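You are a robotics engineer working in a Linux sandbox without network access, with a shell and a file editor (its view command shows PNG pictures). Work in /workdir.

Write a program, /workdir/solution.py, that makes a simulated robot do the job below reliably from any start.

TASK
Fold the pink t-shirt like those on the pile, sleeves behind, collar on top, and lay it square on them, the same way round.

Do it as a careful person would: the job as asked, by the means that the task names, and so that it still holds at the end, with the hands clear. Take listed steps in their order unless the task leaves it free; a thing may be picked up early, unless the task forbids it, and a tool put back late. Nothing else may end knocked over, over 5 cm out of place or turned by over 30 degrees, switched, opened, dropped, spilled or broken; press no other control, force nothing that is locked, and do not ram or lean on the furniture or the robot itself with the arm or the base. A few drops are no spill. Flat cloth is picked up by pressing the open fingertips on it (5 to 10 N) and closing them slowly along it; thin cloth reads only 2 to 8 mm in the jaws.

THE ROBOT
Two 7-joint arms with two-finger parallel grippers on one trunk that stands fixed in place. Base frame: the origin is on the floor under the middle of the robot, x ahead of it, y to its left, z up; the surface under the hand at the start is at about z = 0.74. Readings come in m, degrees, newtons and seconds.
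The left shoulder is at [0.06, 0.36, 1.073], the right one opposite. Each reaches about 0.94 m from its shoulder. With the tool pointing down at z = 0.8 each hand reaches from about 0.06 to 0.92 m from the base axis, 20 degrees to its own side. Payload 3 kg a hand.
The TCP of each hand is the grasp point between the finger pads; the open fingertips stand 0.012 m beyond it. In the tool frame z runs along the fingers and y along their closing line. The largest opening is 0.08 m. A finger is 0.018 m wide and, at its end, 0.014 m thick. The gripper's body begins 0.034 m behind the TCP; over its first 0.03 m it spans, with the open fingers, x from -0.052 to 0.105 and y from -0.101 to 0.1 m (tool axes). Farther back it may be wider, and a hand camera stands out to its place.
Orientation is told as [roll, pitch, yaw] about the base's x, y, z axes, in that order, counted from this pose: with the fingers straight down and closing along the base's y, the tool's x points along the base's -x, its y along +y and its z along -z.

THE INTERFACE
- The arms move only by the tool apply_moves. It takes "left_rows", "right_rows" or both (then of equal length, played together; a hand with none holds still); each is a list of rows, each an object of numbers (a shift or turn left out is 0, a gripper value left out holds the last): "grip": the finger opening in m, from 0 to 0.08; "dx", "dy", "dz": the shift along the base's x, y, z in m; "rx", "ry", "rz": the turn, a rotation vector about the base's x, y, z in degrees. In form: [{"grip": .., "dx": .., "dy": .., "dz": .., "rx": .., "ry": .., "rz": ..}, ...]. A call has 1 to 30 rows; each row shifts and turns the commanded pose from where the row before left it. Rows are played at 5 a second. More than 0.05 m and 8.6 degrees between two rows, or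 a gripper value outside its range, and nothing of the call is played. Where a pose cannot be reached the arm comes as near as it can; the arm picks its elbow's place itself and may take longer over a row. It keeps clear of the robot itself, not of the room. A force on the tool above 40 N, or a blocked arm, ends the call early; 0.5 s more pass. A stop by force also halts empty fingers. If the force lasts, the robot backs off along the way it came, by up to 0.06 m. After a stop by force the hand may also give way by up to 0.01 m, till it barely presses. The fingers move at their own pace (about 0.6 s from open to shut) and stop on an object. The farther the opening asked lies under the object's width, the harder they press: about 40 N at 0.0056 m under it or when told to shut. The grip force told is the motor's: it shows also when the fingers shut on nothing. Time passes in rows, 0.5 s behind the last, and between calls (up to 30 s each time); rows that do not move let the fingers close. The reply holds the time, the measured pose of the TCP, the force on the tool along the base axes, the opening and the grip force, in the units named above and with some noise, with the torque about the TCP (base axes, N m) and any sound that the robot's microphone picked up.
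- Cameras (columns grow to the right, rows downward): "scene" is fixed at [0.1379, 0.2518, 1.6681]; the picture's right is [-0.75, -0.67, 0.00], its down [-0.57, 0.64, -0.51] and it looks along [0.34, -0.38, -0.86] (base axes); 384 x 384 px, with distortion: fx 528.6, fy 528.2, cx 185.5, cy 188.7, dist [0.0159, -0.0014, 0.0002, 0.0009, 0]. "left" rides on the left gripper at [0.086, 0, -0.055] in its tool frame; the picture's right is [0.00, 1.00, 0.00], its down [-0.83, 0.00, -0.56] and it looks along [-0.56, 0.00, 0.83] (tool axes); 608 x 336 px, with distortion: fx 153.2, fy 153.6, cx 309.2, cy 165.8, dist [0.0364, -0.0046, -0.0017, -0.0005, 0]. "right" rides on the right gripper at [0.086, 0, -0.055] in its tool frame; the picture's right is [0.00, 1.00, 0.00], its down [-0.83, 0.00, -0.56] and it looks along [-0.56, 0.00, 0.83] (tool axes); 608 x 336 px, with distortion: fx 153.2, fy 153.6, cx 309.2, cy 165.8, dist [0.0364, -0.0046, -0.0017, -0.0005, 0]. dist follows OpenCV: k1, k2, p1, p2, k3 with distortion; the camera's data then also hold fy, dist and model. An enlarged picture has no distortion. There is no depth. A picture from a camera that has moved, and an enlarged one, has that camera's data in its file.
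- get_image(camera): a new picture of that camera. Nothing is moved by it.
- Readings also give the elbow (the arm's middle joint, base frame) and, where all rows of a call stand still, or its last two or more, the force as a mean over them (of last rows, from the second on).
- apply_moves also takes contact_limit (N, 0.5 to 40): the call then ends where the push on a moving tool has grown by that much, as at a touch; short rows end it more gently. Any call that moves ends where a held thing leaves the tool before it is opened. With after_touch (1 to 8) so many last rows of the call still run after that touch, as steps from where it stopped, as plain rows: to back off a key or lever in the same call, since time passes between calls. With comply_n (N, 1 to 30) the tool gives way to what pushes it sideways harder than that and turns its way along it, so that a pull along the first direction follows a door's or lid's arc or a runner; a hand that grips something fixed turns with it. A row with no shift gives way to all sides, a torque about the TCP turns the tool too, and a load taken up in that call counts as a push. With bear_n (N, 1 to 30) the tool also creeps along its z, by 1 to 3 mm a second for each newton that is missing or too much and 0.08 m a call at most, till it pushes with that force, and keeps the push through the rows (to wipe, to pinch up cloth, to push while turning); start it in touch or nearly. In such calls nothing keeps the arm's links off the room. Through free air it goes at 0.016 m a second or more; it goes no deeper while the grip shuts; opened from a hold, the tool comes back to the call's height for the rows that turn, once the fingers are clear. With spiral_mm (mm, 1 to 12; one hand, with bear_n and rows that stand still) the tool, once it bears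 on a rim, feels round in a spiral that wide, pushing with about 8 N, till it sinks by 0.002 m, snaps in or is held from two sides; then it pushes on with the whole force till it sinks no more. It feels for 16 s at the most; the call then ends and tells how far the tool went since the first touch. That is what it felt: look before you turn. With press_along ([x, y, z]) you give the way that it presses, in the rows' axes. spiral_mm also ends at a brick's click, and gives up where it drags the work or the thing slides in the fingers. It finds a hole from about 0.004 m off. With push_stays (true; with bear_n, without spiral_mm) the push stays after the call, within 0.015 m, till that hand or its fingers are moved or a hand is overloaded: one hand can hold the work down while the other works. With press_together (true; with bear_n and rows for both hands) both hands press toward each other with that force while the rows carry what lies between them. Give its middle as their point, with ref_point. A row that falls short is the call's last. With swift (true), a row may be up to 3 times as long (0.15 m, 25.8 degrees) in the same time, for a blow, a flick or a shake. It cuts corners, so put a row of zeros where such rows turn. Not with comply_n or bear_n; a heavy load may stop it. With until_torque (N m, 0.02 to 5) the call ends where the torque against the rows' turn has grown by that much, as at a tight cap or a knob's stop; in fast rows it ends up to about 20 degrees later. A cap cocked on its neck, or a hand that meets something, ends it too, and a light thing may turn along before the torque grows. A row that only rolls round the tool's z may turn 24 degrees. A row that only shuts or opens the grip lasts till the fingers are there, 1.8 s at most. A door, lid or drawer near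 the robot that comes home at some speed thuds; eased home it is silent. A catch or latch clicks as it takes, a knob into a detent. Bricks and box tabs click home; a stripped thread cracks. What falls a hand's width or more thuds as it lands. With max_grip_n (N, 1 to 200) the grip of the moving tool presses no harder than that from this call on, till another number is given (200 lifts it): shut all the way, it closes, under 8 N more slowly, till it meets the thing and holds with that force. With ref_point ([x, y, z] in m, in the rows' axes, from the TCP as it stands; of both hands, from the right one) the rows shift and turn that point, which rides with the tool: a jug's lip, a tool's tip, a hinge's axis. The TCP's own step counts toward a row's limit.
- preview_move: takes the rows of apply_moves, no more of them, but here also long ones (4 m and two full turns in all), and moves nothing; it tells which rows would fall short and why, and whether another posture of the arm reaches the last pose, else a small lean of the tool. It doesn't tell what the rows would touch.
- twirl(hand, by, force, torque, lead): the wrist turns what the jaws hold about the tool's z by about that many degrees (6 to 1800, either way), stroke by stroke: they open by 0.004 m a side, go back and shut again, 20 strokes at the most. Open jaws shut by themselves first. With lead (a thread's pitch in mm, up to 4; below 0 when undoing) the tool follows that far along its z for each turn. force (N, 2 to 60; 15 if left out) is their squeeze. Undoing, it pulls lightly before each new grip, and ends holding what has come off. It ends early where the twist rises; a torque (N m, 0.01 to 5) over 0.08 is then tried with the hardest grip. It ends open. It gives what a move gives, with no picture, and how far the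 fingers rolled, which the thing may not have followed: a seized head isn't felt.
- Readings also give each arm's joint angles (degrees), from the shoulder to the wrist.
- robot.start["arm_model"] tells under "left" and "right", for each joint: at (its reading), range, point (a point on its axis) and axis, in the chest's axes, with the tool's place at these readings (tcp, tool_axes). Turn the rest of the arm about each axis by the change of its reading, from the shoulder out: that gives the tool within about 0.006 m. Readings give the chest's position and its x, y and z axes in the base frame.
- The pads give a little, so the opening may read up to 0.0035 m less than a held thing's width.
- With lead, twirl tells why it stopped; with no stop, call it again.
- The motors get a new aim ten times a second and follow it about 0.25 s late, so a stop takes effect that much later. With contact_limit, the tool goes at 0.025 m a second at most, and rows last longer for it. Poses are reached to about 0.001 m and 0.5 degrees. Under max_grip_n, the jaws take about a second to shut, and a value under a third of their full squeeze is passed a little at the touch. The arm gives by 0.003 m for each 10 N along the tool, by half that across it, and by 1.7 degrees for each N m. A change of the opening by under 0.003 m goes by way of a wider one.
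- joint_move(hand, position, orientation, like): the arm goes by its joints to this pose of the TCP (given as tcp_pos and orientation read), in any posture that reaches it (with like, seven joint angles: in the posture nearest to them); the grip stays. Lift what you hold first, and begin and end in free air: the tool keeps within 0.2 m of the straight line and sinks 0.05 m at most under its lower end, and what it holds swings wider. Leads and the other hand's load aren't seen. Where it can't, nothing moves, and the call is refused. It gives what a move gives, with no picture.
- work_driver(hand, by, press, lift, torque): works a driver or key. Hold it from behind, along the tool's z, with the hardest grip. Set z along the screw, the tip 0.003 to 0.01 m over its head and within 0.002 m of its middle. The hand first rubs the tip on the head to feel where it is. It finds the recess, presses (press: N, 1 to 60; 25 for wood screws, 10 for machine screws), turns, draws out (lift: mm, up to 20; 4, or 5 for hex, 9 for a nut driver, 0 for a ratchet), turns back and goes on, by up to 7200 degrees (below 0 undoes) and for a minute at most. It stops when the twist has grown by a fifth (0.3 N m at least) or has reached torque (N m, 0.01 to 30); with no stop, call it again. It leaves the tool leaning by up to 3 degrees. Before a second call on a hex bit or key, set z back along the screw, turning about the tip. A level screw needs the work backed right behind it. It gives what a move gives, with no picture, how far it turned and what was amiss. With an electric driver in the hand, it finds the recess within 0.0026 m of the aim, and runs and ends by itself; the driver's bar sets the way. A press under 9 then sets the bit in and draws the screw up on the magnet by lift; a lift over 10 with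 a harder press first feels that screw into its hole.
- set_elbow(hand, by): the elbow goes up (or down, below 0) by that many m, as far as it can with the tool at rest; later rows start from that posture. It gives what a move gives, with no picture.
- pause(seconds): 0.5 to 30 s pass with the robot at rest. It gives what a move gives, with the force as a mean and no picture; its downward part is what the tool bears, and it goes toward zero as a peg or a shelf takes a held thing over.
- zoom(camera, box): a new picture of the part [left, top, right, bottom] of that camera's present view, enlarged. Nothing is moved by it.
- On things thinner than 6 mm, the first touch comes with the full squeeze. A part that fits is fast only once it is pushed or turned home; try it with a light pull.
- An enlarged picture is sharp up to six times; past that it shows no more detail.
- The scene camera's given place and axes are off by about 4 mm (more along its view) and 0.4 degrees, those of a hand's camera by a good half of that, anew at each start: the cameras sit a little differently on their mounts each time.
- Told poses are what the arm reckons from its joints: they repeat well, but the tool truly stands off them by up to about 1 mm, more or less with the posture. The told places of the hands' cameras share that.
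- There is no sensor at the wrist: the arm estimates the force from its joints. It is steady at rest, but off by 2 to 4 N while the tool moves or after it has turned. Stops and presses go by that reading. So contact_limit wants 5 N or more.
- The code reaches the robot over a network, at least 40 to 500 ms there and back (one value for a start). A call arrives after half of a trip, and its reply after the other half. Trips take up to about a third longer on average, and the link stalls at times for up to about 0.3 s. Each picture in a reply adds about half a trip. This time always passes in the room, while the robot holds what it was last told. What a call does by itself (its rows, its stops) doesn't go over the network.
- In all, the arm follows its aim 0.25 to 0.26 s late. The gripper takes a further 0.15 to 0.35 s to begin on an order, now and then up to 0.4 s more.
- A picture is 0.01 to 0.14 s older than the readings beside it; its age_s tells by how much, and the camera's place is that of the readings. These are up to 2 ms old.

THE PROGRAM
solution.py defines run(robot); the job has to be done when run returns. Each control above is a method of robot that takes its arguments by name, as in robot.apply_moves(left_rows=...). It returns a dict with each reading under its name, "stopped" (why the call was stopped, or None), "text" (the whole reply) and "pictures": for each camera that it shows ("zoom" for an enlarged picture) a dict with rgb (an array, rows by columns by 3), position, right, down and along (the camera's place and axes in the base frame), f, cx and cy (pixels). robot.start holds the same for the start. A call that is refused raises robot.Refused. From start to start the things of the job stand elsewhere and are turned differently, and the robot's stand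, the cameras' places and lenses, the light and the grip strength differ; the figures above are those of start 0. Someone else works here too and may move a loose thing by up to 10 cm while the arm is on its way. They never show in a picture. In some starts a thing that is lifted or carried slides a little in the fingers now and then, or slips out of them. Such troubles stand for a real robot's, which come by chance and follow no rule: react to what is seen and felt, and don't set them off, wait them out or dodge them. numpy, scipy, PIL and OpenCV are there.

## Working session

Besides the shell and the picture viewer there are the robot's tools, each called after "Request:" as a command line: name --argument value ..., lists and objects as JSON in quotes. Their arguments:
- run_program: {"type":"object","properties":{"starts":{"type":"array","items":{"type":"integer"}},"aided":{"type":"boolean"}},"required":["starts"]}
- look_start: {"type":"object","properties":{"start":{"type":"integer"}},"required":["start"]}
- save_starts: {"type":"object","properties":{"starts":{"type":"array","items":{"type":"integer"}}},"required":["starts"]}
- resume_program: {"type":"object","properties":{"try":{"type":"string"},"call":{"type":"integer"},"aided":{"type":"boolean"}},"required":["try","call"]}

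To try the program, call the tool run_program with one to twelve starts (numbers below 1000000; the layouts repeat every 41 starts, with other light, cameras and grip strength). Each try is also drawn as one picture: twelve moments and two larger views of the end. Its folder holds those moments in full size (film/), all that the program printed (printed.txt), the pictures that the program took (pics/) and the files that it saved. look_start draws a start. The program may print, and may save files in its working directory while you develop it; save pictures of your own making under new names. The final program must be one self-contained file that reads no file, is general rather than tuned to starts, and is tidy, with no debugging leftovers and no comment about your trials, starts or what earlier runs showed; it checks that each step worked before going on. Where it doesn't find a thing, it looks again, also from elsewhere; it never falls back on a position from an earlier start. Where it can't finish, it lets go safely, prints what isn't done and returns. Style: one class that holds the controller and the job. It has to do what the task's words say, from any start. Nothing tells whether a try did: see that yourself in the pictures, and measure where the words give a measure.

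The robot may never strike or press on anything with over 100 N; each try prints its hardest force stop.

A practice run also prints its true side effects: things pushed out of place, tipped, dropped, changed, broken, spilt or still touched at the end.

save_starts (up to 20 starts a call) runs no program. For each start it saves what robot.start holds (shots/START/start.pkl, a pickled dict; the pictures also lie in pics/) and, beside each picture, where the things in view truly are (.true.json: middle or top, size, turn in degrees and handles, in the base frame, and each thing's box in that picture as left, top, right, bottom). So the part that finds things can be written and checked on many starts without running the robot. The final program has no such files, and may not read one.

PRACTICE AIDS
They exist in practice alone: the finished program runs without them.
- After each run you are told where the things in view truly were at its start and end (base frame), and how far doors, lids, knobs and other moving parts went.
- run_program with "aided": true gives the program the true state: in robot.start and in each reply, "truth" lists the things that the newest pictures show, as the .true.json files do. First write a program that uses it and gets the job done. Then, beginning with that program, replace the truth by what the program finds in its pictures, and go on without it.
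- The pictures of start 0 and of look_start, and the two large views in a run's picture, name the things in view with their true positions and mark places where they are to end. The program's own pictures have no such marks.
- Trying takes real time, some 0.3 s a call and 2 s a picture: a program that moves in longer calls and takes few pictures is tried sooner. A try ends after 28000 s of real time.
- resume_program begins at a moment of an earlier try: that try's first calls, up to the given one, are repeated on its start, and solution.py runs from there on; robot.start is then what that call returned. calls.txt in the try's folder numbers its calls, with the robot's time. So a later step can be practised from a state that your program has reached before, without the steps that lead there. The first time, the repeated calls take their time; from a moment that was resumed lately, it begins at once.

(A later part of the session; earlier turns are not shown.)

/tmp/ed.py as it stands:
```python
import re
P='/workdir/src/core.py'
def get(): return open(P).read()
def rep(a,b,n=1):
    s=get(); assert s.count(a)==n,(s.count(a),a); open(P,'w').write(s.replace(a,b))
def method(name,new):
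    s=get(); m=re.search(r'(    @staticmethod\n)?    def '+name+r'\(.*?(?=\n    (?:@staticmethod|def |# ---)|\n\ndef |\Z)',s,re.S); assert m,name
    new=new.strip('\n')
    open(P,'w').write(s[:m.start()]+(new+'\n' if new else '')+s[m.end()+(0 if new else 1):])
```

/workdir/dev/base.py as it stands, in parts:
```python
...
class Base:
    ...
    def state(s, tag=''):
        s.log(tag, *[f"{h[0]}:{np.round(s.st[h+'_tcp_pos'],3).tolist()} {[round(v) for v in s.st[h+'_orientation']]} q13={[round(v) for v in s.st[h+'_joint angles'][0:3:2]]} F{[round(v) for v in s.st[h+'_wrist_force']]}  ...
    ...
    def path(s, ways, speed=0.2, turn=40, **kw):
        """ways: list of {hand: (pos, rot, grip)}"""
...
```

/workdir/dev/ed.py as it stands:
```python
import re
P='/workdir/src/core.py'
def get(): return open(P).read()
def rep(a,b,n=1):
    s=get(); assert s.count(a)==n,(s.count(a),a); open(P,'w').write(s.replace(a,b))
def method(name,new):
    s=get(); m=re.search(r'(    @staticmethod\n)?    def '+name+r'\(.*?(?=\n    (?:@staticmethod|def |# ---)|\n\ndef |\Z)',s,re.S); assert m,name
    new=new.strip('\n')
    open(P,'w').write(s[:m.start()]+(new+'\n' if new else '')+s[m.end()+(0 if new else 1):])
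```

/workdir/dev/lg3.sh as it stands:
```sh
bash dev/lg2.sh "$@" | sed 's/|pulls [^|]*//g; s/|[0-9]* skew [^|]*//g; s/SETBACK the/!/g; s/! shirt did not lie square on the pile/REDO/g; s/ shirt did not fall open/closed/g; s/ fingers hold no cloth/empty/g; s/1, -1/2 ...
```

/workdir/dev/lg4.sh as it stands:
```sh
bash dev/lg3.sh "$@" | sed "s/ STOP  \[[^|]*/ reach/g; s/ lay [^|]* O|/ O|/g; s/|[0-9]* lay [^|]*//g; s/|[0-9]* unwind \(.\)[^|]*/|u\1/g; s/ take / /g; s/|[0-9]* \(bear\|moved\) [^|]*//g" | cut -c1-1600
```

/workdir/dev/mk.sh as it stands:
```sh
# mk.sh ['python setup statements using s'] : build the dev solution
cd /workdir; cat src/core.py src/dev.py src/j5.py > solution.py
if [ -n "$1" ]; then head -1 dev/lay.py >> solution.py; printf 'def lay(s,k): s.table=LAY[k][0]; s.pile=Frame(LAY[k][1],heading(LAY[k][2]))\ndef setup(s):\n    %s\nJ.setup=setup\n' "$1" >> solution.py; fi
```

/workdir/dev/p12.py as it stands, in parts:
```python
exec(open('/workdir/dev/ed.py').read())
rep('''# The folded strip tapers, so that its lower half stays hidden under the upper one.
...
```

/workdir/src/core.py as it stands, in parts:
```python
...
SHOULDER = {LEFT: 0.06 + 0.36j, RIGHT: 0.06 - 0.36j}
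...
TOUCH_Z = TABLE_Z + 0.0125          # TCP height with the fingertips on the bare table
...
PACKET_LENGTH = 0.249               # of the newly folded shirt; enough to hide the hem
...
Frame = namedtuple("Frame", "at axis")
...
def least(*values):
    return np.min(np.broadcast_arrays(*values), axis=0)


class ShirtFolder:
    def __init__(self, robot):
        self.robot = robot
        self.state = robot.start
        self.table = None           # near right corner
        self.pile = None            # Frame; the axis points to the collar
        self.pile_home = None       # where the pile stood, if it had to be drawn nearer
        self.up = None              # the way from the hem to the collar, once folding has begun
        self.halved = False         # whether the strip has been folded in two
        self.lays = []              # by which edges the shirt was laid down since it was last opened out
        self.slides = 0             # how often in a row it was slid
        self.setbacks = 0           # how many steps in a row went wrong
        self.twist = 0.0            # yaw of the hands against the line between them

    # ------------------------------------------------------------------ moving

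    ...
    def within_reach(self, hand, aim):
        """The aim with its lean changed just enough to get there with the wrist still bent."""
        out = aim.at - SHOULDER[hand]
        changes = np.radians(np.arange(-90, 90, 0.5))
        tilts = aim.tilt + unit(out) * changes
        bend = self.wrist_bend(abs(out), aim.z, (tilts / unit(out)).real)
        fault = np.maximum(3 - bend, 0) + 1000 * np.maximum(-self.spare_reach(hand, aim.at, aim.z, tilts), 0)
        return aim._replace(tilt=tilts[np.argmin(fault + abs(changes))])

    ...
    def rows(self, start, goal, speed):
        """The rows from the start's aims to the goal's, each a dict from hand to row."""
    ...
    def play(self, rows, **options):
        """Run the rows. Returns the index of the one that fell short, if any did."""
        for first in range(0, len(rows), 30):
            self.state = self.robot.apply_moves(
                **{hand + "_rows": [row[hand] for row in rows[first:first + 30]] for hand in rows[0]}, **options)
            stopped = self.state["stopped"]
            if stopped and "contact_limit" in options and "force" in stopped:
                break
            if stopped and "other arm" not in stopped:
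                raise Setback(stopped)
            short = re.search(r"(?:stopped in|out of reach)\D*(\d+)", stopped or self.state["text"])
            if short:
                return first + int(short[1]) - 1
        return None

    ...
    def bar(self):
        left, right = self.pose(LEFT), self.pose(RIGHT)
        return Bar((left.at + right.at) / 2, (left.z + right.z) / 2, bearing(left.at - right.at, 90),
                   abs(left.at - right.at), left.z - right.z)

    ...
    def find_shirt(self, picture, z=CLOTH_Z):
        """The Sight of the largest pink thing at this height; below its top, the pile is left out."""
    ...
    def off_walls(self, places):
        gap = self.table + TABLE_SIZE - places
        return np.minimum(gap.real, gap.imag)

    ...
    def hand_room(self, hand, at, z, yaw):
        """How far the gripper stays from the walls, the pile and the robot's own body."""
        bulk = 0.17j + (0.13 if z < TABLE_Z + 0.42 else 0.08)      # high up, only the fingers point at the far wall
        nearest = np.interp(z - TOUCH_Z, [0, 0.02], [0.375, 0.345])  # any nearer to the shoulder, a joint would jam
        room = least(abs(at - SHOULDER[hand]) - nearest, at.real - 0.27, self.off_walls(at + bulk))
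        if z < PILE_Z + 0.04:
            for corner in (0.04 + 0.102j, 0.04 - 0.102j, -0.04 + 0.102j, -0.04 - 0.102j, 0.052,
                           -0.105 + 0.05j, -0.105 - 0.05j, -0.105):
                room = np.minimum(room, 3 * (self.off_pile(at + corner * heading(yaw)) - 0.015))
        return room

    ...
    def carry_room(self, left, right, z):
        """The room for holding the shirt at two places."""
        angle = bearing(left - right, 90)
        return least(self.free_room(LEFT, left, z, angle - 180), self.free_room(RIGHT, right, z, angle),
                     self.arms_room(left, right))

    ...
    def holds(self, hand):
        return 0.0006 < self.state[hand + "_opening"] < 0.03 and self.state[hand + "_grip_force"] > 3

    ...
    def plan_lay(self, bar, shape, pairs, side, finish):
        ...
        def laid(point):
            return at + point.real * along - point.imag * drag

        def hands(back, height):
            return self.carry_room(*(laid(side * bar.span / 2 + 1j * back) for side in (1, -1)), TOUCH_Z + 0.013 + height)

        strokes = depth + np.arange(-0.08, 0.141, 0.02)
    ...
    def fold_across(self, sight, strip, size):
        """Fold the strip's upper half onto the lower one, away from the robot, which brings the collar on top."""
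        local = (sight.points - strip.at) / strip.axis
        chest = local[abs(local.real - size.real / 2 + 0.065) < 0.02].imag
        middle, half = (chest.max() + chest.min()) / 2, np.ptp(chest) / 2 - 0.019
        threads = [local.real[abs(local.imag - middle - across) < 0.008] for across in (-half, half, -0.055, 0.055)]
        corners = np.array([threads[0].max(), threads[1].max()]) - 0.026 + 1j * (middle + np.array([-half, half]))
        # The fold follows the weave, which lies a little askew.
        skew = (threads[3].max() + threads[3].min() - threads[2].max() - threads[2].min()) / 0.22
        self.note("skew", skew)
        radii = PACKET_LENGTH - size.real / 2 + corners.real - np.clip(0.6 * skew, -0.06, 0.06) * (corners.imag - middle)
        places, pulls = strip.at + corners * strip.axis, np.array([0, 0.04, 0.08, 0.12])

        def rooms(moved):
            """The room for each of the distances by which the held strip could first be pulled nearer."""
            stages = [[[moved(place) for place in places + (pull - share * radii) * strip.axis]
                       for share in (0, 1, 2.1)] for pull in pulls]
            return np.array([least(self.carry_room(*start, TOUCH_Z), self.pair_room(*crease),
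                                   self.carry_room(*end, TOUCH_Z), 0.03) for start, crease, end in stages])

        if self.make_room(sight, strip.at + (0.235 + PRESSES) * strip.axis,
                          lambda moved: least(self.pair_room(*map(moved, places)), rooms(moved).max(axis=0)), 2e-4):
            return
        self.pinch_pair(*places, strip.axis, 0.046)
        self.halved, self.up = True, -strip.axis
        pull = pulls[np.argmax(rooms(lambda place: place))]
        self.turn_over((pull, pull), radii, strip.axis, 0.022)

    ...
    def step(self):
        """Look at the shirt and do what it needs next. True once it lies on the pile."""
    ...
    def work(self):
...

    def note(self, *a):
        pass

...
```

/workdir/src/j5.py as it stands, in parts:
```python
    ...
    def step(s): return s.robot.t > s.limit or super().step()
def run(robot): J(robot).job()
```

```bash
cd /workdir && python - <<'E'
exec(open('dev/ed.py').read())
rep('''        self.twist = 0.0            # yaw of the hands against the line between them
''','''        self.twist = 0.0            # yaw of the hands against the line between them
        self.grips = {}             # the opening last asked of each hand
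''')
rep('''        """Run the rows. Returns the index of the one that fell short, if any did."""
''','''        """Run the rows. Returns the index of the one that fell short, if any did."""
        self.grips |= {hand: row[hand]["grip"] for row in rows for hand in row if "grip" in row[hand]}
''')
rep('''return 0.0006 < self.state[hand + "_opening"] < 0.03 and self.state[hand + "_grip_force"] > 3''',
    '''return self.grips.get(hand) == 0 and 0.0006 < self.state[hand + "_opening"] < 0.03''')
E
cat > dev/final.py <<'E'
# build the tidy program from src/core.py
import re
s=open('/workdir/src/core.py').read()
s=s[:s.index('\n    def note(self')]
s='\n'.join(l for l in s.split('\n') if not re.match(r'\s*self\.(note|st)\(',l))
s+='\n\ndef run(robot):\n    ShirtFolder(robot).work()\n'
open('/workdir/final.py','w').write(s)
for n,l in enumerate(s.split('\n'),1):
    if len(l)>120: print(n,len(l),l.strip()[:80])
compile(s,'final','exec'); print(len(s.split('\n')),'lines')
E
python dev/final.py; python -m pyflakes final.py 2>&1 | head; grep -h -B2 "hold no cloth" runs/0[345]*/log.txt | grep -v " OC " | grep -c "hold no"; cat dev/fake.py | head -40
```

```text
666 122 return self.carry_room(*(laid(side * bar.span / 2 + 1j * back) for side in (1, -
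922 121 radii = PACKET_LENGTH - size.real / 2 + corners.real - np.clip(0.6 * skew, -0.06
1132 lines
python3.13: No module named pyflakes
8
# kinematic dry run to catch coding errors
import pickle,sys,os,numpy as np
from scipy.spatial.transform import Rotation as Rot
ld=lambda f: pickle.load(open(f,'rb'))
class R:
    class Refused(Exception): pass
    def __init__(s,pl,pr):
        s.start=ld('/workdir/shots/0/start.pkl'); s.s=dict(s.start); s.s.update(pictures={},stopped=None,text=''); s.p={'left':[ld(f) for f in pl],'right':[ld(pr)]}; s.k={'left':0,'right':0}
    def apply_moves(s,**k):
        for h in('left','right'):
            rows=k.get(h+'_rows',[]); assert len(rows)<=30
            for r in rows:
                assert all(isinstance(v,(float,int)) for v in r.values()),r
                d=np.array([r.get(a,0) for a in('dx','dy','dz')]); w=np.array([r.get(a,0) for a in('rx','ry','rz')]); m=3 if k.get('swift') else 1
                assert np.linalg.norm(d)<=.05*m and np.linalg.norm(w)<=8.6*m,r
                s.s[h+'_tcp_pos']=(s.s[h+'_tcp_pos']+d).tolist(); s.s[h+'_orientation']=(Rot.from_rotvec(w,degrees=True)*Rot.from_euler('xyz',s.s[h+'_orientation'],degrees=True)).as_euler('xyz',degrees=True).tolist()
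                if 'grip' in r: s.s[h+'_opening']=max(r['grip'],.003); s.s[h+'_grip_force']=40*(r['grip']==0)
        s.s['t']+=.7+.2*max(len(k.get(h+'_rows',[])) for h in('left','right')); return dict(s.s)
    def preview_move(s,**k): return dict(stopped=None,text='every row is in reach',pictures={})
    def pause(s,**k): return dict(s.s)
    joint_move=set_elbow=pause
    def zoom(s,camera,box):
        p=dict(s.p[camera][s.k[camera]%len(s.p[camera])]); s.k[camera]+=1; return dict(stopped=None,text='',pictures={'zoom':p},truth=p['truth'])
r=R([os.path.abspath(f) for f in sys.argv[2:]],os.path.abspath(sys.argv[1])); os.system('rm -rf /tmp/fk; mkdir /tmp/fk'); os.chdir('/tmp/fk'); g={}; exec(compile(open('/workdir/solution.py').read(),'/workdir/solution.py','exec'),g)
try: g['run'](r)
finally: os.system('cut -c1-200 log.txt | grep -v " OC " | tail -40')
```

```bash
cd /workdir && grep -n "self.grips" src/core.py && python - <<'E'
exec(open('dev/ed.py').read())
rep('''            return self.carry_room(*(laid(side * bar.span / 2 + 1j * back) for side in (1, -1)), TOUCH_Z + 0.013 + height)
''','''            places = (laid(end * bar.span / 2 + 1j * back) for end in (1, -1))
            return self.carry_room(*places, TOUCH_Z + 0.013 + height)
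''')
rep('''        radii = PACKET_LENGTH - size.real / 2 + corners.real - np.clip(0.6 * skew, -0.06, 0.06) * (corners.imag - middle)
''','''        creases = size.real / 2 - PACKET_LENGTH + np.clip(0.6 * skew, -0.06, 0.06) * (corners.imag - middle)
        radii = corners.real - creases
''')
E
python dev/final.py; cp src/core.py src/core_055.py; bash dev/mk.sh 's.limit=420'; d=runs/032_start24; python dev/fake.py $d/v03*r.pkl $d/v{01,04,06,08,10,12,14,16}*l.pkl 2>&1 | cut -c1-120 | tail -8; ls runs | tail -3
```

```text
102:        self.grips = {}             # the opening last asked of each hand
197:        self.grips |= {hand: row[hand]["grip"] for row in rows for hand in row if "grip" in row[hand]}
575:        return self.grips.get(hand) == 0 and 0.0006 < self.state[hand + "_opening"] < 0.03
1134 lines
[229 t=407 w=20] match 0.965 (-1,) 0.005 63.0 False
[229 t=407 w=20] edge 0.002 0.096
[232 t=413 w=20] pinch l:[0.7703,0.2672,0.7533] [0,0,-118] q[2,0,0,49] F[0,0,0] o=0.003 r:[0.5079,0.0117,0.7533] [0,0,62
[238 t=423 w=20] survey v48 area 0.09 table (0.228-0.61j) pile (0.422-0.228j) -4.0
[238 t=423 w=20] box (0.506+0.272j) 63.926 (0.484+0.201j) 0.928 None
[238 t=423 w=20] skew 0.093
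[238 t=423 w=20] need -0.192
[238 t=423 w=21] slide (0.05-0.2j) 97.5 -0.011 0.01 span 0.31 goal (0.05-0.2j) 97.5 -0.011
052_start453
053_start453
054_start416
```

```bash
cd /workdir && cat dev/off.py | head -20; cat > dev/e32.py <<'E'
# compare the plans of two versions on all survey pictures: need, slide result
import sys,glob,re,pickle,importlib,numpy as np
from multiprocessing import Pool
sys.path.insert(0,'/workdir/src')
class Stop(Exception): pass
def one(a):
    f,up,halved=a; out=[]
    for name in ('core_050','core'):
        M=importlib.import_module(name); p=pickle.load(open(f,'rb')); log=[]
        class F: start={'t':0}
        class S(M.ShirtFolder):
            def survey(s,z): return s.find_shirt(p,z)
            def set_down_fingers(s,*a): raise Stop
            def note(s,*a):
                if a[0] in('slide','slide1'): log.append(f'{a[0]} {a[1]:.2f} {a[2]:.0f} room {a[3]:.3f} cl {a[4]:.3f}')
                if a[0] in('skew','edge','take'): log.append(a[0])
        s=S(F); s.table=p['table']; s.pile=M.Frame(*p['pile']); s.up=up; s.halved=halved; s.lays=['side']
        try: s.step()
        except Stop: pass
        except M.Setback as e: log.append(str(e))
        out.append(' '.join(log).replace('0.','.'))
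    return f.split('/')[1].replace('start','')+f.split('/')[2][:3],out
J=[]
for d in sys.argv[1:]:
    cur=None
    for l in open(d+'/log.txt'):
        m=re.search(r'survey v(\d+)',l)
        if m and m[1]!='01': cur=[glob.glob(f'{d}/v{m[1]}_*pkl')[0],None,False]; J.append(cur)
        if '] box' in l: w=l.split(); cur[1]=np.exp(1j*np.radians(float(w[5]))); cur[2]=complex(w[6]).real<.3
        if '] stack' in l: break
with Pool(6) as P: R=P.map(one,J)
print(len(R))
for n,(a,b) in R:
    if a!=b: print(n,'|',a,'=>',b)
E
time python dev/e32.py runs/043_* runs/050_*
```

```text
import pickle,glob,sys,time
exec(open('/workdir/src/core.py').read())
def ld(f): return pickle.load(open(f,'rb'))
class Fake: start=ld('/workdir/shots/0/start.pkl')
def top(p,z=CLOTH_Z): return np.nan_to_num(np.dstack(ShirtFolder.sample(p,GRID,z)[::-1])-1).astype('u1').copy()
def sheet(ims,cols,f='/workdir/m.png'):
    ims=list(ims)
    while len(ims)%cols: ims.append(ims[0]*0)
    cv2.imwrite(f,np.vstack([np.hstack(ims[i:i+cols]) for i in range(0,len(ims),cols)]))multiprocessing.pool.RemoteTraceback: 
"""
Traceback (most recent call last):
  File "/workdir/dev/e32.py", line 18, in one
    try: s.step()
         ~~~~~~^^
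  File "/workdir/src/core_050.py", line 1089, in step
    return self.stack(sight, box, size)
           ~~~~~~~~~~^^^^^^^^^^^^^^^^^^
  File "/workdir/src/core_050.py", line 996, in stack
    self.slide_pile(shift)
    ~~~~~~~~~~~~~~~^^^^^^^
  File "/workdir/src/core_050.py", line 966, in slide_pile
    self.move(*({RIGHT: aim._replace(z=aim.z + height)} for height in (0.11, 0.03, 0.02)))
    ~~~~~~~~~^^^^^^^^^^^^^^^^^^^^^^^^^^^^^^^^^^^^^^^^^^^^^^^^^^^^^^^^^^^^^^^^^^^^^^^^^^^^^
  File "/workdir/src/core_050.py", line 212, in move
    last, rows, ends = {hand: self.pose(hand) for hand in hands}, [], []
                              ~~~~~~~~~^^^^^^
  File "/workdir/src/core_050.py", line 141, in pose
    x, y, z = self.state[hand + "_tcp_pos"]
              ~~~~~~~~~~^^^^^^^^^^^^^^^^^^^
KeyError: 'right_tcp_pos'
"""

The above exception was the direct cause of the following exception:

Traceback (most recent call last):
  File "/workdir/dev/e32.py", line 31, in <module>
    with Pool(6) as P: R=P.map(one,J)
                         ~~~~~^^^^^^^
KeyError: 'right_tcp_pos'

real	1m16.036s
user	2m17.630s
sys	0m12.770s
```

```bash
cd /workdir && sed -i 's/            def set_down_fingers(s,\*a): raise Stop/            def set_down_fingers(s,*a): raise Stop\n            slide_pile=set_down_fingers/' dev/e32.py && time python dev/e32.py runs/043_* runs/050_*
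```

```text
176
043_144v06 |  => slide .05+.00j 0 room .025 cl .010
043_144v10 | skew slide .06-.14j 120 room .013 cl .010 => skew slide .05-.18j 105 room .009 cl .010
043_145v12 | skew slide .13-.12j 75 room .007 cl .010 => skew slide .13-.12j 75 room .003 cl .010
043_148v12 | skew slide .13-.08j 75 room .008 cl .006 => skew slide .13-.10j 82 room .003 cl .002
043_149v12 | skew slide .06-.20j 105 room .005 cl .010 => skew slide .05-.20j 98 room .002 cl .010
043_149v14 | skew => skew slide .00+.00j -8 room .001 cl .010
043_151v12 | skew slide .14-.10j 75 room .007 cl .010 => skew slide .14-.08j 75 room .003 cl .010
043_217v12 | skew slide .03-.08j 120 room .013 cl .010 => skew slide .03-.10j 105 room .009 cl .010
043_221v12 | skew slide .13-.18j 75 room .007 cl .010 => skew slide .13-.20j 82 room .003 cl .007
043_224v06 |  => slide .05-.04j 0 room .025 cl .010
043_224v10 | skew slide .03-.16j 112 room .009 cl .010 => skew slide .00-.24j 112 room .007 cl .010
043_224v12 | skew => skew slide -.01-.08j 0 room .006 cl .010
043_246v06 |  => slide .03-.04j -8 room .025 cl .010
043_246v12 | skew slide .13-.20j 112 room .008 cl .010 => skew slide .14-.20j 112 room -.010 cl .010
043_246v14 | skew => skew slide .05-.02j -8 room -.011 cl .010
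043_248v06 |  => slide .04-.02j 0 room .025 cl .010
043_248v10 | skew slide -.01-.08j 120 room .013 cl .010 => skew slide .04-.12j 120 room .010 cl .010
043_248v12 | skew => skew slide .03-.02j 0 room .012 cl .010
043_249v10 | skew slide .03-.12j 128 room .018 cl .010 => skew slide .05-.14j 120 room .015 cl .010
043_336v12 | skew slide .14-.10j 82 room .009 cl .004 => skew slide .13-.10j 82 room .009 cl -.004
050_411v06 |  => slide .05-.02j 0 room .025 cl .010
050_411v10 | skew slide .00-.18j 112 room .011 cl .010 => skew slide .05-.22j 112 room .007 cl .010
050_411v12 | skew => skew slide .06-.04j 0 room .008 cl .010
050_414v14 | skew slide .11-.20j 75 room -.020 cl .006 => skew slide .11-.20j 75 room -.031 cl .006
050_414v16 | skew slide -.01+.00j 15 room .004 cl -.016 => skew slide -.01-.02j 15 room .004 cl -.016
050_415v06 |  => slide .05-.04j 0 room .025 cl .010
050_415v10 | skew slide .05-.18j 105 room .016 cl .010 => skew slide .06-.20j 112 room .011 cl .010
050_415v12 | skew => skew slide .01-.02j 8 room .011 cl .010
050_416v12 | skew slide .14-.14j 90 room .005 cl .010 => skew slide .14-.14j 90 room .001 cl .010
050_416v18 | skew => skew slide .01-.02j 0 room .006 cl .010
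050_417v10 | skew slide .04-.18j 112 room .013 cl .010 => skew slide .04-.20j 105 room -.002 cl .010
050_417v12 | skew => skew slide .04-.04j -8 room -.004 cl .010
050_419v12 | skew slide .06-.20j 98 room .005 cl .010 => skew slide .08-.20j 98 room -.010 cl .010
050_419v14 | skew => skew slide .03-.04j -8 room -.011 cl .010
050_420v12 | skew slide .03-.12j 120 room .017 cl .010 => skew slide .03-.12j 112 room .012 cl .010
050_421v06 |  => slide .03+.02j -8 room .025 cl -.008
050_421v08 | edge slide -.16+.10j 0 room .025 cl .010 => edge slide -.14+.10j 0 room .025 cl .010
050_421v12 | skew slide .18-.18j 98 room .007 cl .010 => skew slide .19-.18j 112 room -.003 cl .010
050_421v14 | skew => skew slide .01-.02j 0 room -.004 cl .010
050_423v06 |  => slide .05-.02j 0 room .025 cl .010
050_423v10 | skew slide .01-.20j 112 room .011 cl .010 => skew slide .00-.20j 112 room .007 cl .010
050_425v06 |  => slide .08-.04j 0 room .025 cl .010
050_425v10 | skew slide .06-.18j 98 room .008 cl .010 => skew slide .10-.20j 90 room -.004 cl .010
050_425v12 | skew => skew slide .04-.02j -8 room -.006 cl .010
050_432v12 | skew slide .14-.10j 82 room .011 cl .008 => skew slide .13-.16j 82 room .009 cl -.000
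050_438v12 | skew slide .14-.10j 75 room .007 cl .001 => skew slide .15-.06j 75 room -.000 cl .009
real	1m19.646s
user	2m23.231s
sys	0m13.198s
```

```bash
cd /workdir && python - <<'E'
exec(open('dev/ed.py').read())
rep('''        nearest = np.interp(z - TOUCH_Z, [0, 0.02], [0.375, 0.345])  # any nearer to the shoulder, a joint would jam
        room = least(abs(at - SHOULDER[hand]) - nearest, at.real - 0.27, self.off_walls(at + bulk))
''','''        room = least(abs(at - SHOULDER[hand]) - 0.35, at.real - 0.27, self.off_walls(at + bulk))
''')
rep("np.maximum(3 - bend, 0)","np.maximum(2.5 - bend, 0)")
E
python dev/e32.py runs/043_* runs/050_* | grep -v "slide.*=>.*slide"; cp src/core.py src/core_055.py; bash dev/mk.sh 's.limit=360'; python -c "import solution"
```

```text
176
```

Request:
run_program --starts '[492,494,495,498,500,504,506,508,510,511,516,517]' --aided true

```text
start 492: the program ran to its end; ended at 283 s after 119 calls; force stops 0; side effects: none; picture: runs/055_start492/film.png
truly, at the start (base frame, m): pink t-shirt middle [0.51, 0.083, 0.765], its own corners (two of the hem, then the upper outer ends) [[0.428, 0.056, 0.742], [0.518, 0.051, 0.754], [0.459, 0.171, 0.741], [0.517, 0.008, 0.741]], the middle of its top edge [0.547, 0.186, 0.743], 19% lying open; folded pink t-shirt middle [0.464, -0.249, 0.792], turned -76.0 degrees; folded pink t-shirt middle [0.47, -0.249, 0.771], turned -75.0 degrees; folded pink t-shirt middle [0.475, -0.242, 0.75], turned -78.0 degrees
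truly, at the end (base frame, m): pink t-shirt middle [0.448, -0.247, 0.813], its own corners (two of the hem, then the upper outer ends) [[0.524, -0.189, 0.813], [0.542, -0.278, 0.81], [0.485, -0.197, 0.82], [0.491, -0.189, 0.809]], the middle of its top edge [0.581, -0.22, 0.803], 31% lying open; folded pink t-shirt middle [0.464, -0.249, 0.792], turned -76.0 degrees; folded pink t-shirt middle [0.47, -0.249, 0.771], turned -75.0 degrees; folded pink t-shirt middle [0.475, -0.242, 0.75], turned -78.0 degrees

start 494: the program ran to its end; ended at 186 s after 82 calls; force stops 0; side effects: none; picture: runs/055_start494/film.png
truly, at the start (base frame, m): pink t-shirt middle [0.449, -0.088, 0.765], its own corners (two of the hem, then the upper outer ends) [[0.365, -0.072, 0.742], [0.441, -0.12, 0.754], [0.446, 0.014, 0.741], [0.42, -0.157, 0.741]], the middle of its top edge [0.531, -0.015, 0.743], 19% lying open; folded pink t-shirt middle [0.475, -0.436, 0.792], turned -83.0 degrees; folded pink t-shirt middle [0.481, -0.436, 0.771], turned -82.0 degrees; folded pink t-shirt middle [0.486, -0.431, 0.75], turned -85.0 degrees
truly, at the end (base frame, m): pink t-shirt middle [0.458, -0.439, 0.816], its own corners (two of the hem, then the upper outer ends) [[0.561, -0.434, 0.813], [0.546, -0.465, 0.811], [0.495, -0.395, 0.821], [0.45, -0.385, 0.811]], the middle of its top edge [0.58, -0.421, 0.804], 26% lying open; folded pink t-shirt middle [0.475, -0.436, 0.792], turned -83.0 degrees; folded pink t-shirt middle [0.481, -0.436, 0.771], turned -82.0 degrees; folded pink t-shirt middle [0.486, -0.431, 0.75], turned -85.0 degrees

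start 495: the program ran to its end; ended at 243 s after 90 calls; force stops 0; side effects: none; picture: runs/055_start495/film.png
truly, at the start (base frame, m): pink t-shirt middle [0.455, 0.027, 0.765], its own corners (two of the hem, then the upper outer ends) [[0.372, 0.051, 0.742], [0.444, -0.004, 0.754], [0.462, 0.129, 0.741], [0.419, -0.039, 0.741]], the middle of its top edge [0.544, 0.092, 0.743], 19% lying open; folded pink t-shirt middle [0.422, -0.373, 0.792], turned -82.0 degrees; folded pink t-shirt middle [0.428, -0.374, 0.771], turned -80.0 degrees; folded pink t-shirt middle [0.433, -0.367, 0.75], turned -83.0 degrees
truly, at the end (base frame, m): pink t-shirt middle [0.414, -0.375, 0.813], its own corners (two of the hem, then the upper outer ends) [[0.503, -0.248, 0.767], [0.493, -0.427, 0.81], [0.475, -0.351, 0.807], [0.456, -0.287, 0.807]], the middle of its top edge [0.54, -0.384, 0.804], 31% lying open; folded pink t-shirt middle [0.422, -0.373, 0.792], turned -82.0 degrees; folded pink t-shirt middle [0.428, -0.374, 0.771], turned -80.0 degrees; folded pink t-shirt middle [0.433, -0.367, 0.75], turned -83.0 degrees

start 498: the program ran to its end; ended at 379 s after 146 calls; force stops 0; side effects: none; picture: runs/055_start498/film.png
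truly, at the start (base frame, m): pink t-shirt middle [0.636, -0.014, 0.765], its own corners (two of the hem, then the upper outer ends) [[0.55, -0.018, 0.742], [0.635, -0.047, 0.754], [0.61, 0.084, 0.741], [0.623, -0.088, 0.741]], the middle of its top edge [0.699, 0.075, 0.743], 19% lying open; folded pink t-shirt middle [0.704, -0.287, 0.792], turned -62.0 degrees; folded pink t-shirt middle [0.709, -0.292, 0.771], turned -61.0 degrees; folded pink t-shirt middle [0.712, -0.284, 0.75], turned -64.0 degrees
truly, at the end (base frame, m): pink t-shirt middle [0.668, 0.164, 0.745], its own corners (two of the hem, then the upper outer ends) [[0.447, -0.038, 0.742], [0.693, -0.041, 0.742], [0.891, 0.184, 0.741], [0.45, 0.332, 0.746]], the middle of its top edge [0.729, 0.364, 0.742], 85% lying open; folded pink t-shirt middle [0.704, -0.287, 0.792], turned -62.0 degrees; folded pink t-shirt middle [0.709, -0.292, 0.771], turned -61.0 degrees; folded pink t-shirt middle [0.712, -0.284, 0.75], turned -64.0 degrees

start 500: the program ran to its end; ended at 367 s after 160 calls; force stops 0; side effects: class pile was pushed out of place; picture: runs/055_start500/film.png
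truly, at the start (base frame, m): pink t-shirt middle [0.621, -0.025, 0.765], its own corners (two of the hem, then the upper outer ends) [[0.535, -0.027, 0.742], [0.619, -0.058, 0.754], [0.597, 0.074, 0.741], [0.606, -0.099, 0.741]], the middle of its top edge [0.686, 0.063, 0.743], 19% lying open; folded pink t-shirt middle [0.72, -0.419, 0.792], turned -66.0 degrees; folded pink t-shirt middle [0.726, -0.424, 0.771], turned -65.0 degrees; folded pink t-shirt middle [0.729, -0.416, 0.75], turned -67.0 degrees
truly, at the end (base frame, m): pink t-shirt middle [0.655, 0.138, 0.748], its own corners (two of the hem, then the upper outer ends) [[0.498, -0.068, 0.748], [0.704, -0.054, 0.742], [0.908, 0.151, 0.744], [0.431, 0.292, 0.752]], the middle of its top edge [0.696, 0.31, 0.742], 78% lying open; folded pink t-shirt middle [0.666, -0.377, 0.792], turned -67.0 degrees; folded pink t-shirt middle [0.676, -0.381, 0.771], turned -65.0 degrees; folded pink t-shirt middle [0.679, -0.373, 0.75], turned -68.0 degrees

start 504: the program ran to its end; ended at 222 s after 90 calls; force stops 0; side effects: none; picture: runs/055_start504/film.png
truly, at the start (base frame, m): pink t-shirt middle [0.523, -0.015, 0.765], its own corners (two of the hem, then the upper outer ends) [[0.437, -0.019, 0.742], [0.522, -0.048, 0.754], [0.496, 0.084, 0.741], [0.51, -0.089, 0.741]], the middle of its top edge [0.585, 0.075, 0.743], 19% lying open; folded pink t-shirt middle [0.536, -0.408, 0.792], turned -93.0 degrees; folded pink t-shirt middle [0.538, -0.416, 0.771], turned -92.0 degrees; folded pink t-shirt middle [0.544, -0.412, 0.75], turned -94.0 degrees
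truly, at the end (base frame, m): pink t-shirt middle [0.531, -0.405, 0.815], its own corners (two of the hem, then the upper outer ends) [[0.632, -0.394, 0.811], [0.61, -0.485, 0.81], [0.584, -0.378, 0.826], [0.543, -0.341, 0.812]], the middle of its top edge [0.66, -0.403, 0.799], 29% lying open; folded pink t-shirt middle [0.536, -0.408, 0.792], turned -93.0 degrees; folded pink t-shirt middle [0.538, -0.416, 0.771], turned -92.0 degrees; folded pink t-shirt middle [0.544, -0.412, 0.75], turned -94.0 degrees

start 506: the program ran to its end; ended at 214 s after 92 calls; force stops 0; side effects: none; picture: runs/055_start506/film.png
truly, at the start (base frame, m): pink t-shirt middle [0.48, 0.045, 0.765], its own corners (two of the hem, then the upper outer ends) [[0.395, 0.034, 0.742], [0.482, 0.012, 0.754], [0.446, 0.141, 0.741], [0.474, -0.03, 0.741]], the middle of its top edge [0.535, 0.14, 0.743], 19% lying open; folded pink t-shirt middle [0.49, -0.347, 0.792], turned -80.0 degrees; folded pink t-shirt middle [0.496, -0.348, 0.771], turned -79.0 degrees; folded pink t-shirt middle [0.501, -0.341, 0.75], turned -81.0 degrees
truly, at the end (base frame, m): pink t-shirt middle [0.479, -0.351, 0.816], its own corners (two of the hem, then the upper outer ends) [[0.545, -0.315, 0.823], [0.544, -0.353, 0.811], [0.55, -0.315, 0.829], [0.483, -0.287, 0.811]], the middle of its top edge [0.604, -0.319, 0.803], 28% lying open; folded pink t-shirt middle [0.49, -0.347, 0.792], turned -80.0 degrees; folded pink t-shirt middle [0.496, -0.348, 0.771], turned -79.0 degrees; folded pink t-shirt middle [0.501, -0.341, 0.75], turned -81.0 degrees

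start 508: the program ran to its end; ended at 236 s after 109 calls; force stops 0; side effects: none; picture: runs/055_start508/film.png
truly, at the start (base frame, m): pink t-shirt middle [0.634, 0.033, 0.765], its own corners (two of the hem, then the upper outer ends) [[0.554, 0.064, 0.742], [0.62, 0.003, 0.754], [0.65, 0.133, 0.741], [0.592, -0.03, 0.741]], the middle of its top edge [0.728, 0.089, 0.743], 19% lying open; folded pink t-shirt middle [0.632, -0.38, 0.792], turned -86.0 degrees; folded pink t-shirt middle [0.639, -0.382, 0.771], turned -85.0 degrees; folded pink t-shirt middle [0.644, -0.378, 0.75], turned -88.0 degrees
truly, at the end (base frame, m): pink t-shirt middle [0.608, -0.378, 0.815], its own corners (two of the hem, then the upper outer ends) [[0.682, -0.385, 0.81], [0.678, -0.438, 0.812], [0.646, -0.335, 0.825], [0.608, -0.305, 0.812]], the middle of its top edge [0.738, -0.359, 0.804], 28% lying open; folded pink t-shirt middle [0.625, -0.373, 0.792], turned -87.0 degrees; folded pink t-shirt middle [0.632, -0.376, 0.771], turned -86.0 degrees; folded pink t-shirt middle [0.637, -0.372, 0.75], turned -88.0 degrees

start 510: the program ran to its end; ended at 234 s after 93 calls; force stops 0; side effects: none; picture: runs/055_start510/film.png
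truly, at the start (base frame, m): pink t-shirt middle [0.427, -0.015, 0.765], its own corners (two of the hem, then the upper outer ends) [[0.348, 0.019, 0.742], [0.412, -0.044, 0.754], [0.447, 0.085, 0.741], [0.383, -0.076, 0.741]], the middle of its top edge [0.523, 0.038, 0.743], 19% lying open; folded pink t-shirt middle [0.466, -0.461, 0.792], turned -84.0 degrees; folded pink t-shirt middle [0.473, -0.462, 0.771], turned -83.0 degrees; folded pink t-shirt middle [0.478, -0.457, 0.75], turned -86.0 degrees
truly, at the end (base frame, m): pink t-shirt middle [0.445, -0.47, 0.814], its own corners (two of the hem, then the upper outer ends) [[0.533, -0.399, 0.816], [0.515, -0.521, 0.811], [0.519, -0.434, 0.81], [0.491, -0.456, 0.814]], the middle of its top edge [0.58, -0.47, 0.804], 30% lying open; folded pink t-shirt middle [0.466, -0.461, 0.792], turned -84.0 degrees; folded pink t-shirt middle [0.473, -0.462, 0.771], turned -83.0 degrees; folded pink t-shirt middle [0.478, -0.457, 0.75], turned -86.0 degrees

start 511: the program ran to its end; ended at 394 s after 166 calls; force stops 0; side effects: none; picture: runs/055_start511/film.png
truly, at the start (base frame, m): pink t-shirt middle [0.445, 0.037, 0.765], its own corners (two of the hem, then the upper outer ends) [[0.359, 0.034, 0.742], [0.443, 0.004, 0.754], [0.421, 0.136, 0.741], [0.431, -0.037, 0.741]], the middle of its top edge [0.509, 0.125, 0.743], 19% lying open; folded pink t-shirt middle [0.407, -0.331, 0.792], turned -93.0 degrees; folded pink t-shirt middle [0.409, -0.339, 0.771], turned -92.0 degrees; folded pink t-shirt middle [0.415, -0.336, 0.75], turned -95.0 degrees
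truly, at the end (base frame, m): pink t-shirt middle [0.719, 0.102, 0.755], its own corners (two of the hem, then the upper outer ends) [[0.737, -0.116, 0.742], [0.645, -0.079, 0.742], [0.593, 0.172, 0.745], [0.623, 0.181, 0.746]], the middle of its top edge [0.725, 0.251, 0.758], 43% lying open; folded pink t-shirt middle [0.407, -0.331, 0.792], turned -93.0 degrees

start 516: the program ran to its end; ended at 217 s after 91 calls; force stops 0; side effects: none; picture: runs/055_start516/film.png
truly, at the start (base frame, m): pink t-shirt middle [0.49, 0.01, 0.765], its own corners (two of the hem, then the upper outer ends) [[0.407, 0.031, 0.742], [0.48, -0.022, 0.754], [0.493, 0.112, 0.741], [0.457, -0.057, 0.741]], the middle of its top edge [0.576, 0.078, 0.743], 19% lying open; folded pink t-shirt middle [0.425, -0.224, 0.792], turned -92.0 degrees; folded pink t-shirt middle [0.427, -0.231, 0.771], turned -91.0 degrees; folded pink t-shirt middle [0.433, -0.228, 0.75], turned -93.0 degrees
truly, at the end (base frame, m): pink t-shirt middle [0.4, -0.226, 0.815], its own corners (two of the hem, then the upper outer ends) [[0.506, -0.143, 0.804], [0.467, -0.274, 0.816], [0.449, -0.193, 0.825], [0.425, -0.197, 0.813]], the middle of its top edge [0.533, -0.235, 0.804], 30% lying open; folded pink t-shirt middle [0.425, -0.224, 0.792], turned -92.0 degrees; folded pink t-shirt middle [0.427, -0.231, 0.771], turned -91.0 degrees; folded pink t-shirt middle [0.433, -0.228, 0.75], turned -93.0 degrees

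start 517: the program ran to its end; ended at 235 s after 108 calls; force stops 0; side effects: none; picture: runs/055_start517/film.png
truly, at the start (base frame, m): pink t-shirt middle [0.626, 0.021, 0.765], its own corners (two of the hem, then the upper outer ends) [[0.547, -0.011, 0.742], [0.637, -0.01, 0.754], [0.569, 0.106, 0.741], [0.639, -0.052, 0.741]], the middle of its top edge [0.656, 0.127, 0.743], 19% lying open; folded pink t-shirt middle [0.639, -0.418, 0.792], turned -90.0 degrees; folded pink t-shirt middle [0.644, -0.424, 0.771], turned -89.0 degrees; folded pink t-shirt middle [0.647, -0.42, 0.75], turned -92.0 degrees
truly, at the end (base frame, m): pink t-shirt middle [0.623, -0.418, 0.814], its own corners (two of the hem, then the upper outer ends) [[0.711, -0.355, 0.813], [0.688, -0.47, 0.818], [0.688, -0.398, 0.807], [0.667, -0.426, 0.807]], the middle of its top edge [0.754, -0.409, 0.804], 31% lying open; folded pink t-shirt middle [0.642, -0.418, 0.792], turned -91.0 degrees; folded pink t-shirt middle [0.646, -0.425, 0.771], turned -90.0 degrees; folded pink t-shirt middle [0.65, -0.421, 0.75], turned -92.0 degrees
```

```bash
cd /workdir; bash dev/lg4.sh 055; python dev/e31.py runs/055_* | head -15; python dev/big.py 4 0.36 0.001 $(for d in runs/055_*; do ls $d/*check_stack*pkl 2>/dev/null| tail -1; done | sed 's/$/@0.815/')
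```

```text
== 492: 57 side|m .949 2 .006 18|sl|m .956 2 .006 54|ul|127 unwound left [5.5, 12.8, 15.1, 70.6, 3.6, 113.9, 21.8]|m .963 -1, .01 54|sl|ul|144 unwound left [4.7, 12.7, 15.9, 70.8, 3.2, 113.5, 21.7]|m .982 -1, .009 54|ul|171 unwound left [5.2, 13.2, 15.1, 70.1, 3.4, 114.4, 21.4]|box 53 .476+.209j .936|sl|ul|196 unwound left [11.6, 12.7, 8.0, 70.4, 4.3, 114.0, 20.9]|ur|197 unwound right [1.4, 7.3, 7.0, 77.4, 2.0, 113.2, 8.6]|box 173 .481+.211j .928|sl|box 173 .481+.211j .932|box -8 .251+.213j .858 .02-.011j|240 slide1 .025+.02j .0 .025 .01 goal .013+.02j .0 .025|box -8 .251+.213j .871 .021-.011j|282 stack .02 -.001-.005j 2.539 [.007 .007 .02  .004]|
== 494: 46 side|m .927 2 .005 49|m .945 -1, .009 48|box 49 .484+.194j .931|sl|ul|133 unwound left [6.5, 13.6, 13.9, 69.4, 3.8, 114.7, 21.8]|ur|135 unwound right [-8.0, 6.9, 2.5, 78.1, -2.4, 113.1, -6.3]|box 169 .487+.194j .934|box -10 .243+.198j .906 .013-.002j|186 stack .01 -.007+.01j 3.673 [-.005  .004 -.007 -.001]|
== 495: 52 side|m .933 2 .008 46|m .911 -1, .007 45|sl|m .929 -1, .008 58|box 59 .487+.198j .932|sl|ul|179 unwound left [11.5, 12.9, 7.9, 70.1, 4.2, 114.0, 20.7]|ur|181 unwound right [-2.0, 5.8, 1.0, 79.2, -.5, 112.9, -1.3]|box 170 .487+.2j .927|box -3 .256+.218j .905 .017-.023j|242 stack .02 -.009-.017j -4.794 [-.005  .015  .005  .018]|
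== 498: 58 side|m .93 2 .005 75|m .925 -1, .006 73|sl|m .952 -1, .006 81|box 81 .48+.201j .931|sl|ur|175 unwound right [8.0, -4.1, -.1, 93.1, .3, 95.1, 7.8]|box 170 .481+.202j .929|ul|205 unwound left [40.7, 1.3, -21.1, 86.9, 1.6, 95.6, 19.9]|box -7 .251+.206j .848 .022+.002j|ur|237 unwound right [5.9, 15.9, .8, 81.5, -.5, 82.4, -111.1]|237 stack .024 .001+.019j 5.545 [.006 .006 .009 .002]|249 REDO|261 reach|306 O|sl|sl|351 side|
== 500: 48 m .807 -1, .014 -99.0|48 side|m .904 2 .005 73|m .888 -1, .007 72|sl|m .924 -1, .007 81|box 83 .484+.208j .9|sl|ul|145 unwound left [40.2, 1.3, -20.6, 86.8, 1.9, 95.7, 19.9]|box 164 .489+.204j .918|box -21 .245+.219j .898 .004-.01j|184 pile slid -.054+.047j|box -23 .244+.22j .894 .003-.007j|ul|225 unwound left [39.9, 1.3, -20.2, 86.8, 1.8, 95.6, 19.8]|ur|227 unwound right [-6.4, 8.9, 5.5, 91.3, -.8, 79.5, -115.9]|227 stack .029 -.023-.001j 14.945 [-.002  .011  .011  .009]|235 REDO|245 reach|281 O|sl|306 corners|m .811 2 .012 66 True|344 side|
== 504: 52 m .809 -1, .033 -97.5|52 side|m .936 2 .009 51|m .938 -1, .008 49|sl|m .958 -1, .008 57|box 58 .486+.203j .936|sl|ul|161 unwound left [10.1, 9.6, 9.6, 74.8, 3.7, 109.4, 20.6]|ur|163 unwound right [-11.0, 3.6, 5.9, 82.4, -1.4, 108.6, -5.6]|box 177 .486+.204j .935|box - .244+.206j .865 .023+.002j|221 stack .007 .007+.013j -1.339 [.005 .001 .005 .004]|
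== 506: 49 corners|m .93 2 .006 66|m .952 -1, .004 66|sl|m .974 -1, .004 66|box 65 .474+.19j .96|sl|ul|163 unwound left [11.5, 12.7, 8.2, 70.2, 4.0, 114.0, 20.7]|ur|164 unwound right [1.2, 6.6, -.1, 78.2, .6, 113.7, 1.2]|box 162 .474+.191j .961|box -18 .25+.192j .934 .019-.004j|214 stack .008 -0j 2.986 [ .001  .008 -.007  .002]|
== 508: 50 side|m .945 2 .005 73|m .962 -1, .006 72|sl|m .981 -1, .007 87|box 87 .485+.195j .944|sl|box 162 .488+.194j .945|box -19 .261+.204j .88 .018-0j|186 pile slid -.028+.025j|box -19 .261+.204j .879 .019-0j|ul|220 unwound left [48.4, 1.5, -28.9, 86.9, 1.9, 95.7, 19.8]|ur|221 unwound right [-7.3, -2.6, 7.2, 105.4, .3, 77.1, -94.1]|221 stack .017 -.007+.018j 2.676 [.002 .015 .004 .006]|232 pile slid .032-.03j|ul|235 unwound left [48.3, 1.4, -28.8, 86.8, 1.8, 95.9, 19.9]|235 stack .02 -.007+.018j -1.61 [-.004  .02   .014 -.008]|
== 510: 47 side|m .944 2 .006 85|m .921 -1, .011 87|edge .001 .074|sl|m .914 -1, .011 85|edge .001 .075|box 86 .485+.209j .915|sl|ul|163 unwound left [9.8, 9.7, 10.3, 74.5, 3.2, 109.5, 20.9]|box 174 .486+.209j .918|box -5 .266+.213j .909 .024-.023j|ul|232 unwound left [8.4, 8.8, 11.5, 75.9, 3.4, 108.4, 20.3]|ur|234 unwound right [7.5, -27.0, -17.7, 128.5, -8.2, 77.5, -101.9]|234 stack .02 -.005-.024j 2.807 [-.002  .02  -.     .018]|
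== 511: sl|59 side|m .906 2 .007 43|m .882 -1, .005 42|sl|m .899 -1, .007 63|box 67 .489+.198j .924|sl|ul|178 unwound left [10.2, 12.3, 9.3, 70.8, 3.9, 113.6, 20.6]|ur|180 unwound right [1.4, 6.3, 2.2, 78.7, .7, 113.0, 3.4]|box 163 .492+.198j .924|box -15 .255+.204j .916 .02-.008j|232 stack .025 -.014+.001j -4.746 [-.019  .025  .009  .008]|240 REDO|293 !empty|340 O|ul|368 unwound left [-1.20.9, -.3, 145.7, -.3, 45.1, -91.3]|384 O|
== 516: 50 m .821 -1, .036 -93.0|50 side|m .948 2 .004 66|m .936 -1, .007 64|sl|m .958 -1, .006 66|ul|142 unwound left [4.3, 13.1, 16.6, 70.4, 3.4, 113.7, 21.8]|box 65 .48+.195j .926|sl|ul|165 unwound left [6.9, 13.1, 13.6, 70.0, 3.6, 114.0, 21.3]|ur|167 unwound right [-2.5, 7.1, 11.2, 77.8, 1.6, 113.1, 9.2]|box 177 .487+.195j .931|box - .257+.214j .893 .02-.008j|217 stack .019 -.011-.003j .256 [-.006  .019  .002  .004]|
== 517: 47 side|m .944 2 .005 73|m .951 -1, .005 72|sl|m .984 -1, .005 87|box 88 .488+.203j .922|sl|box 162 .494+.199j .93|box -19 .261+.21j .929 .027-.009j|187 pile slid -.056+.054j|box -20 .261+.21j .926 .026-.008j|ul|222 unwound left [50.1, 1.6, -30.8, 86.5, 2.1, 96.0, 19.4]|222 stack .017 -.002+.002j 3.007 [.005 .01  .017 .002]|232 pile slid .058-.057j|ul|235 unwound left [50.1, 1.3, -30.7, 86.9, 1.9, 95.8, 19.4]|235 stack .017 -.002+.002j 1.836 [.005 .008 .017 .   ]|
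055_492  side  481  251  213 -127  121  248  -52  -48  -16   16  224  202   33 None 0.31
055_494  side  487  243  198 -126  106  232  -39  -20    2    2  186  180   38 None 0.26
055_495  side  487  256  218 -120  115  235  -53  -18  -22   22  241  189   38 None 0.31
055_498  side  481  251  206 -116  116  232  -32  -26   23   23  221  204   37 None 0.3
055_500  side  489  244  220 -119  114  232  -30  -22   49   49  188  204   35 None 0.31
055_504  side  486  244  206 -113  124  237  -46  -28   12   12  200  199   36 None 0.29
055_506  corn  474  250  192 -123  117  240  -57  -52   14   14  204  185   37 None 0.28
055_508  side  488  261  204 -128  110  237  -66  -63    6    6  196  201   38 None 0.29
055_510  side  486  266  213 -134  112  247  -57  -39  -18   18  215  197   37 None 0.3
055_511  side  492  255  204 -129  102  231  -44  -24   -3    3  207  192   38 None 0.29
055_516  side  487  257  214 -134  108  242  -65  -30   -5    5  199  199   36 None 0.3
055_517  side  494  261  210 -136  111  247  -66  -44    0    0  216  205   35 None 0.31
              strip pkL  pkW fold neck  len hem1 hem2 noff |noff| topW foldW top
side       11  487  254  210 -126  113  238  -50  -33    3   14  208  197   36
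                 4    7    6    7    6    6   12   13   19   14   16    7    2
```

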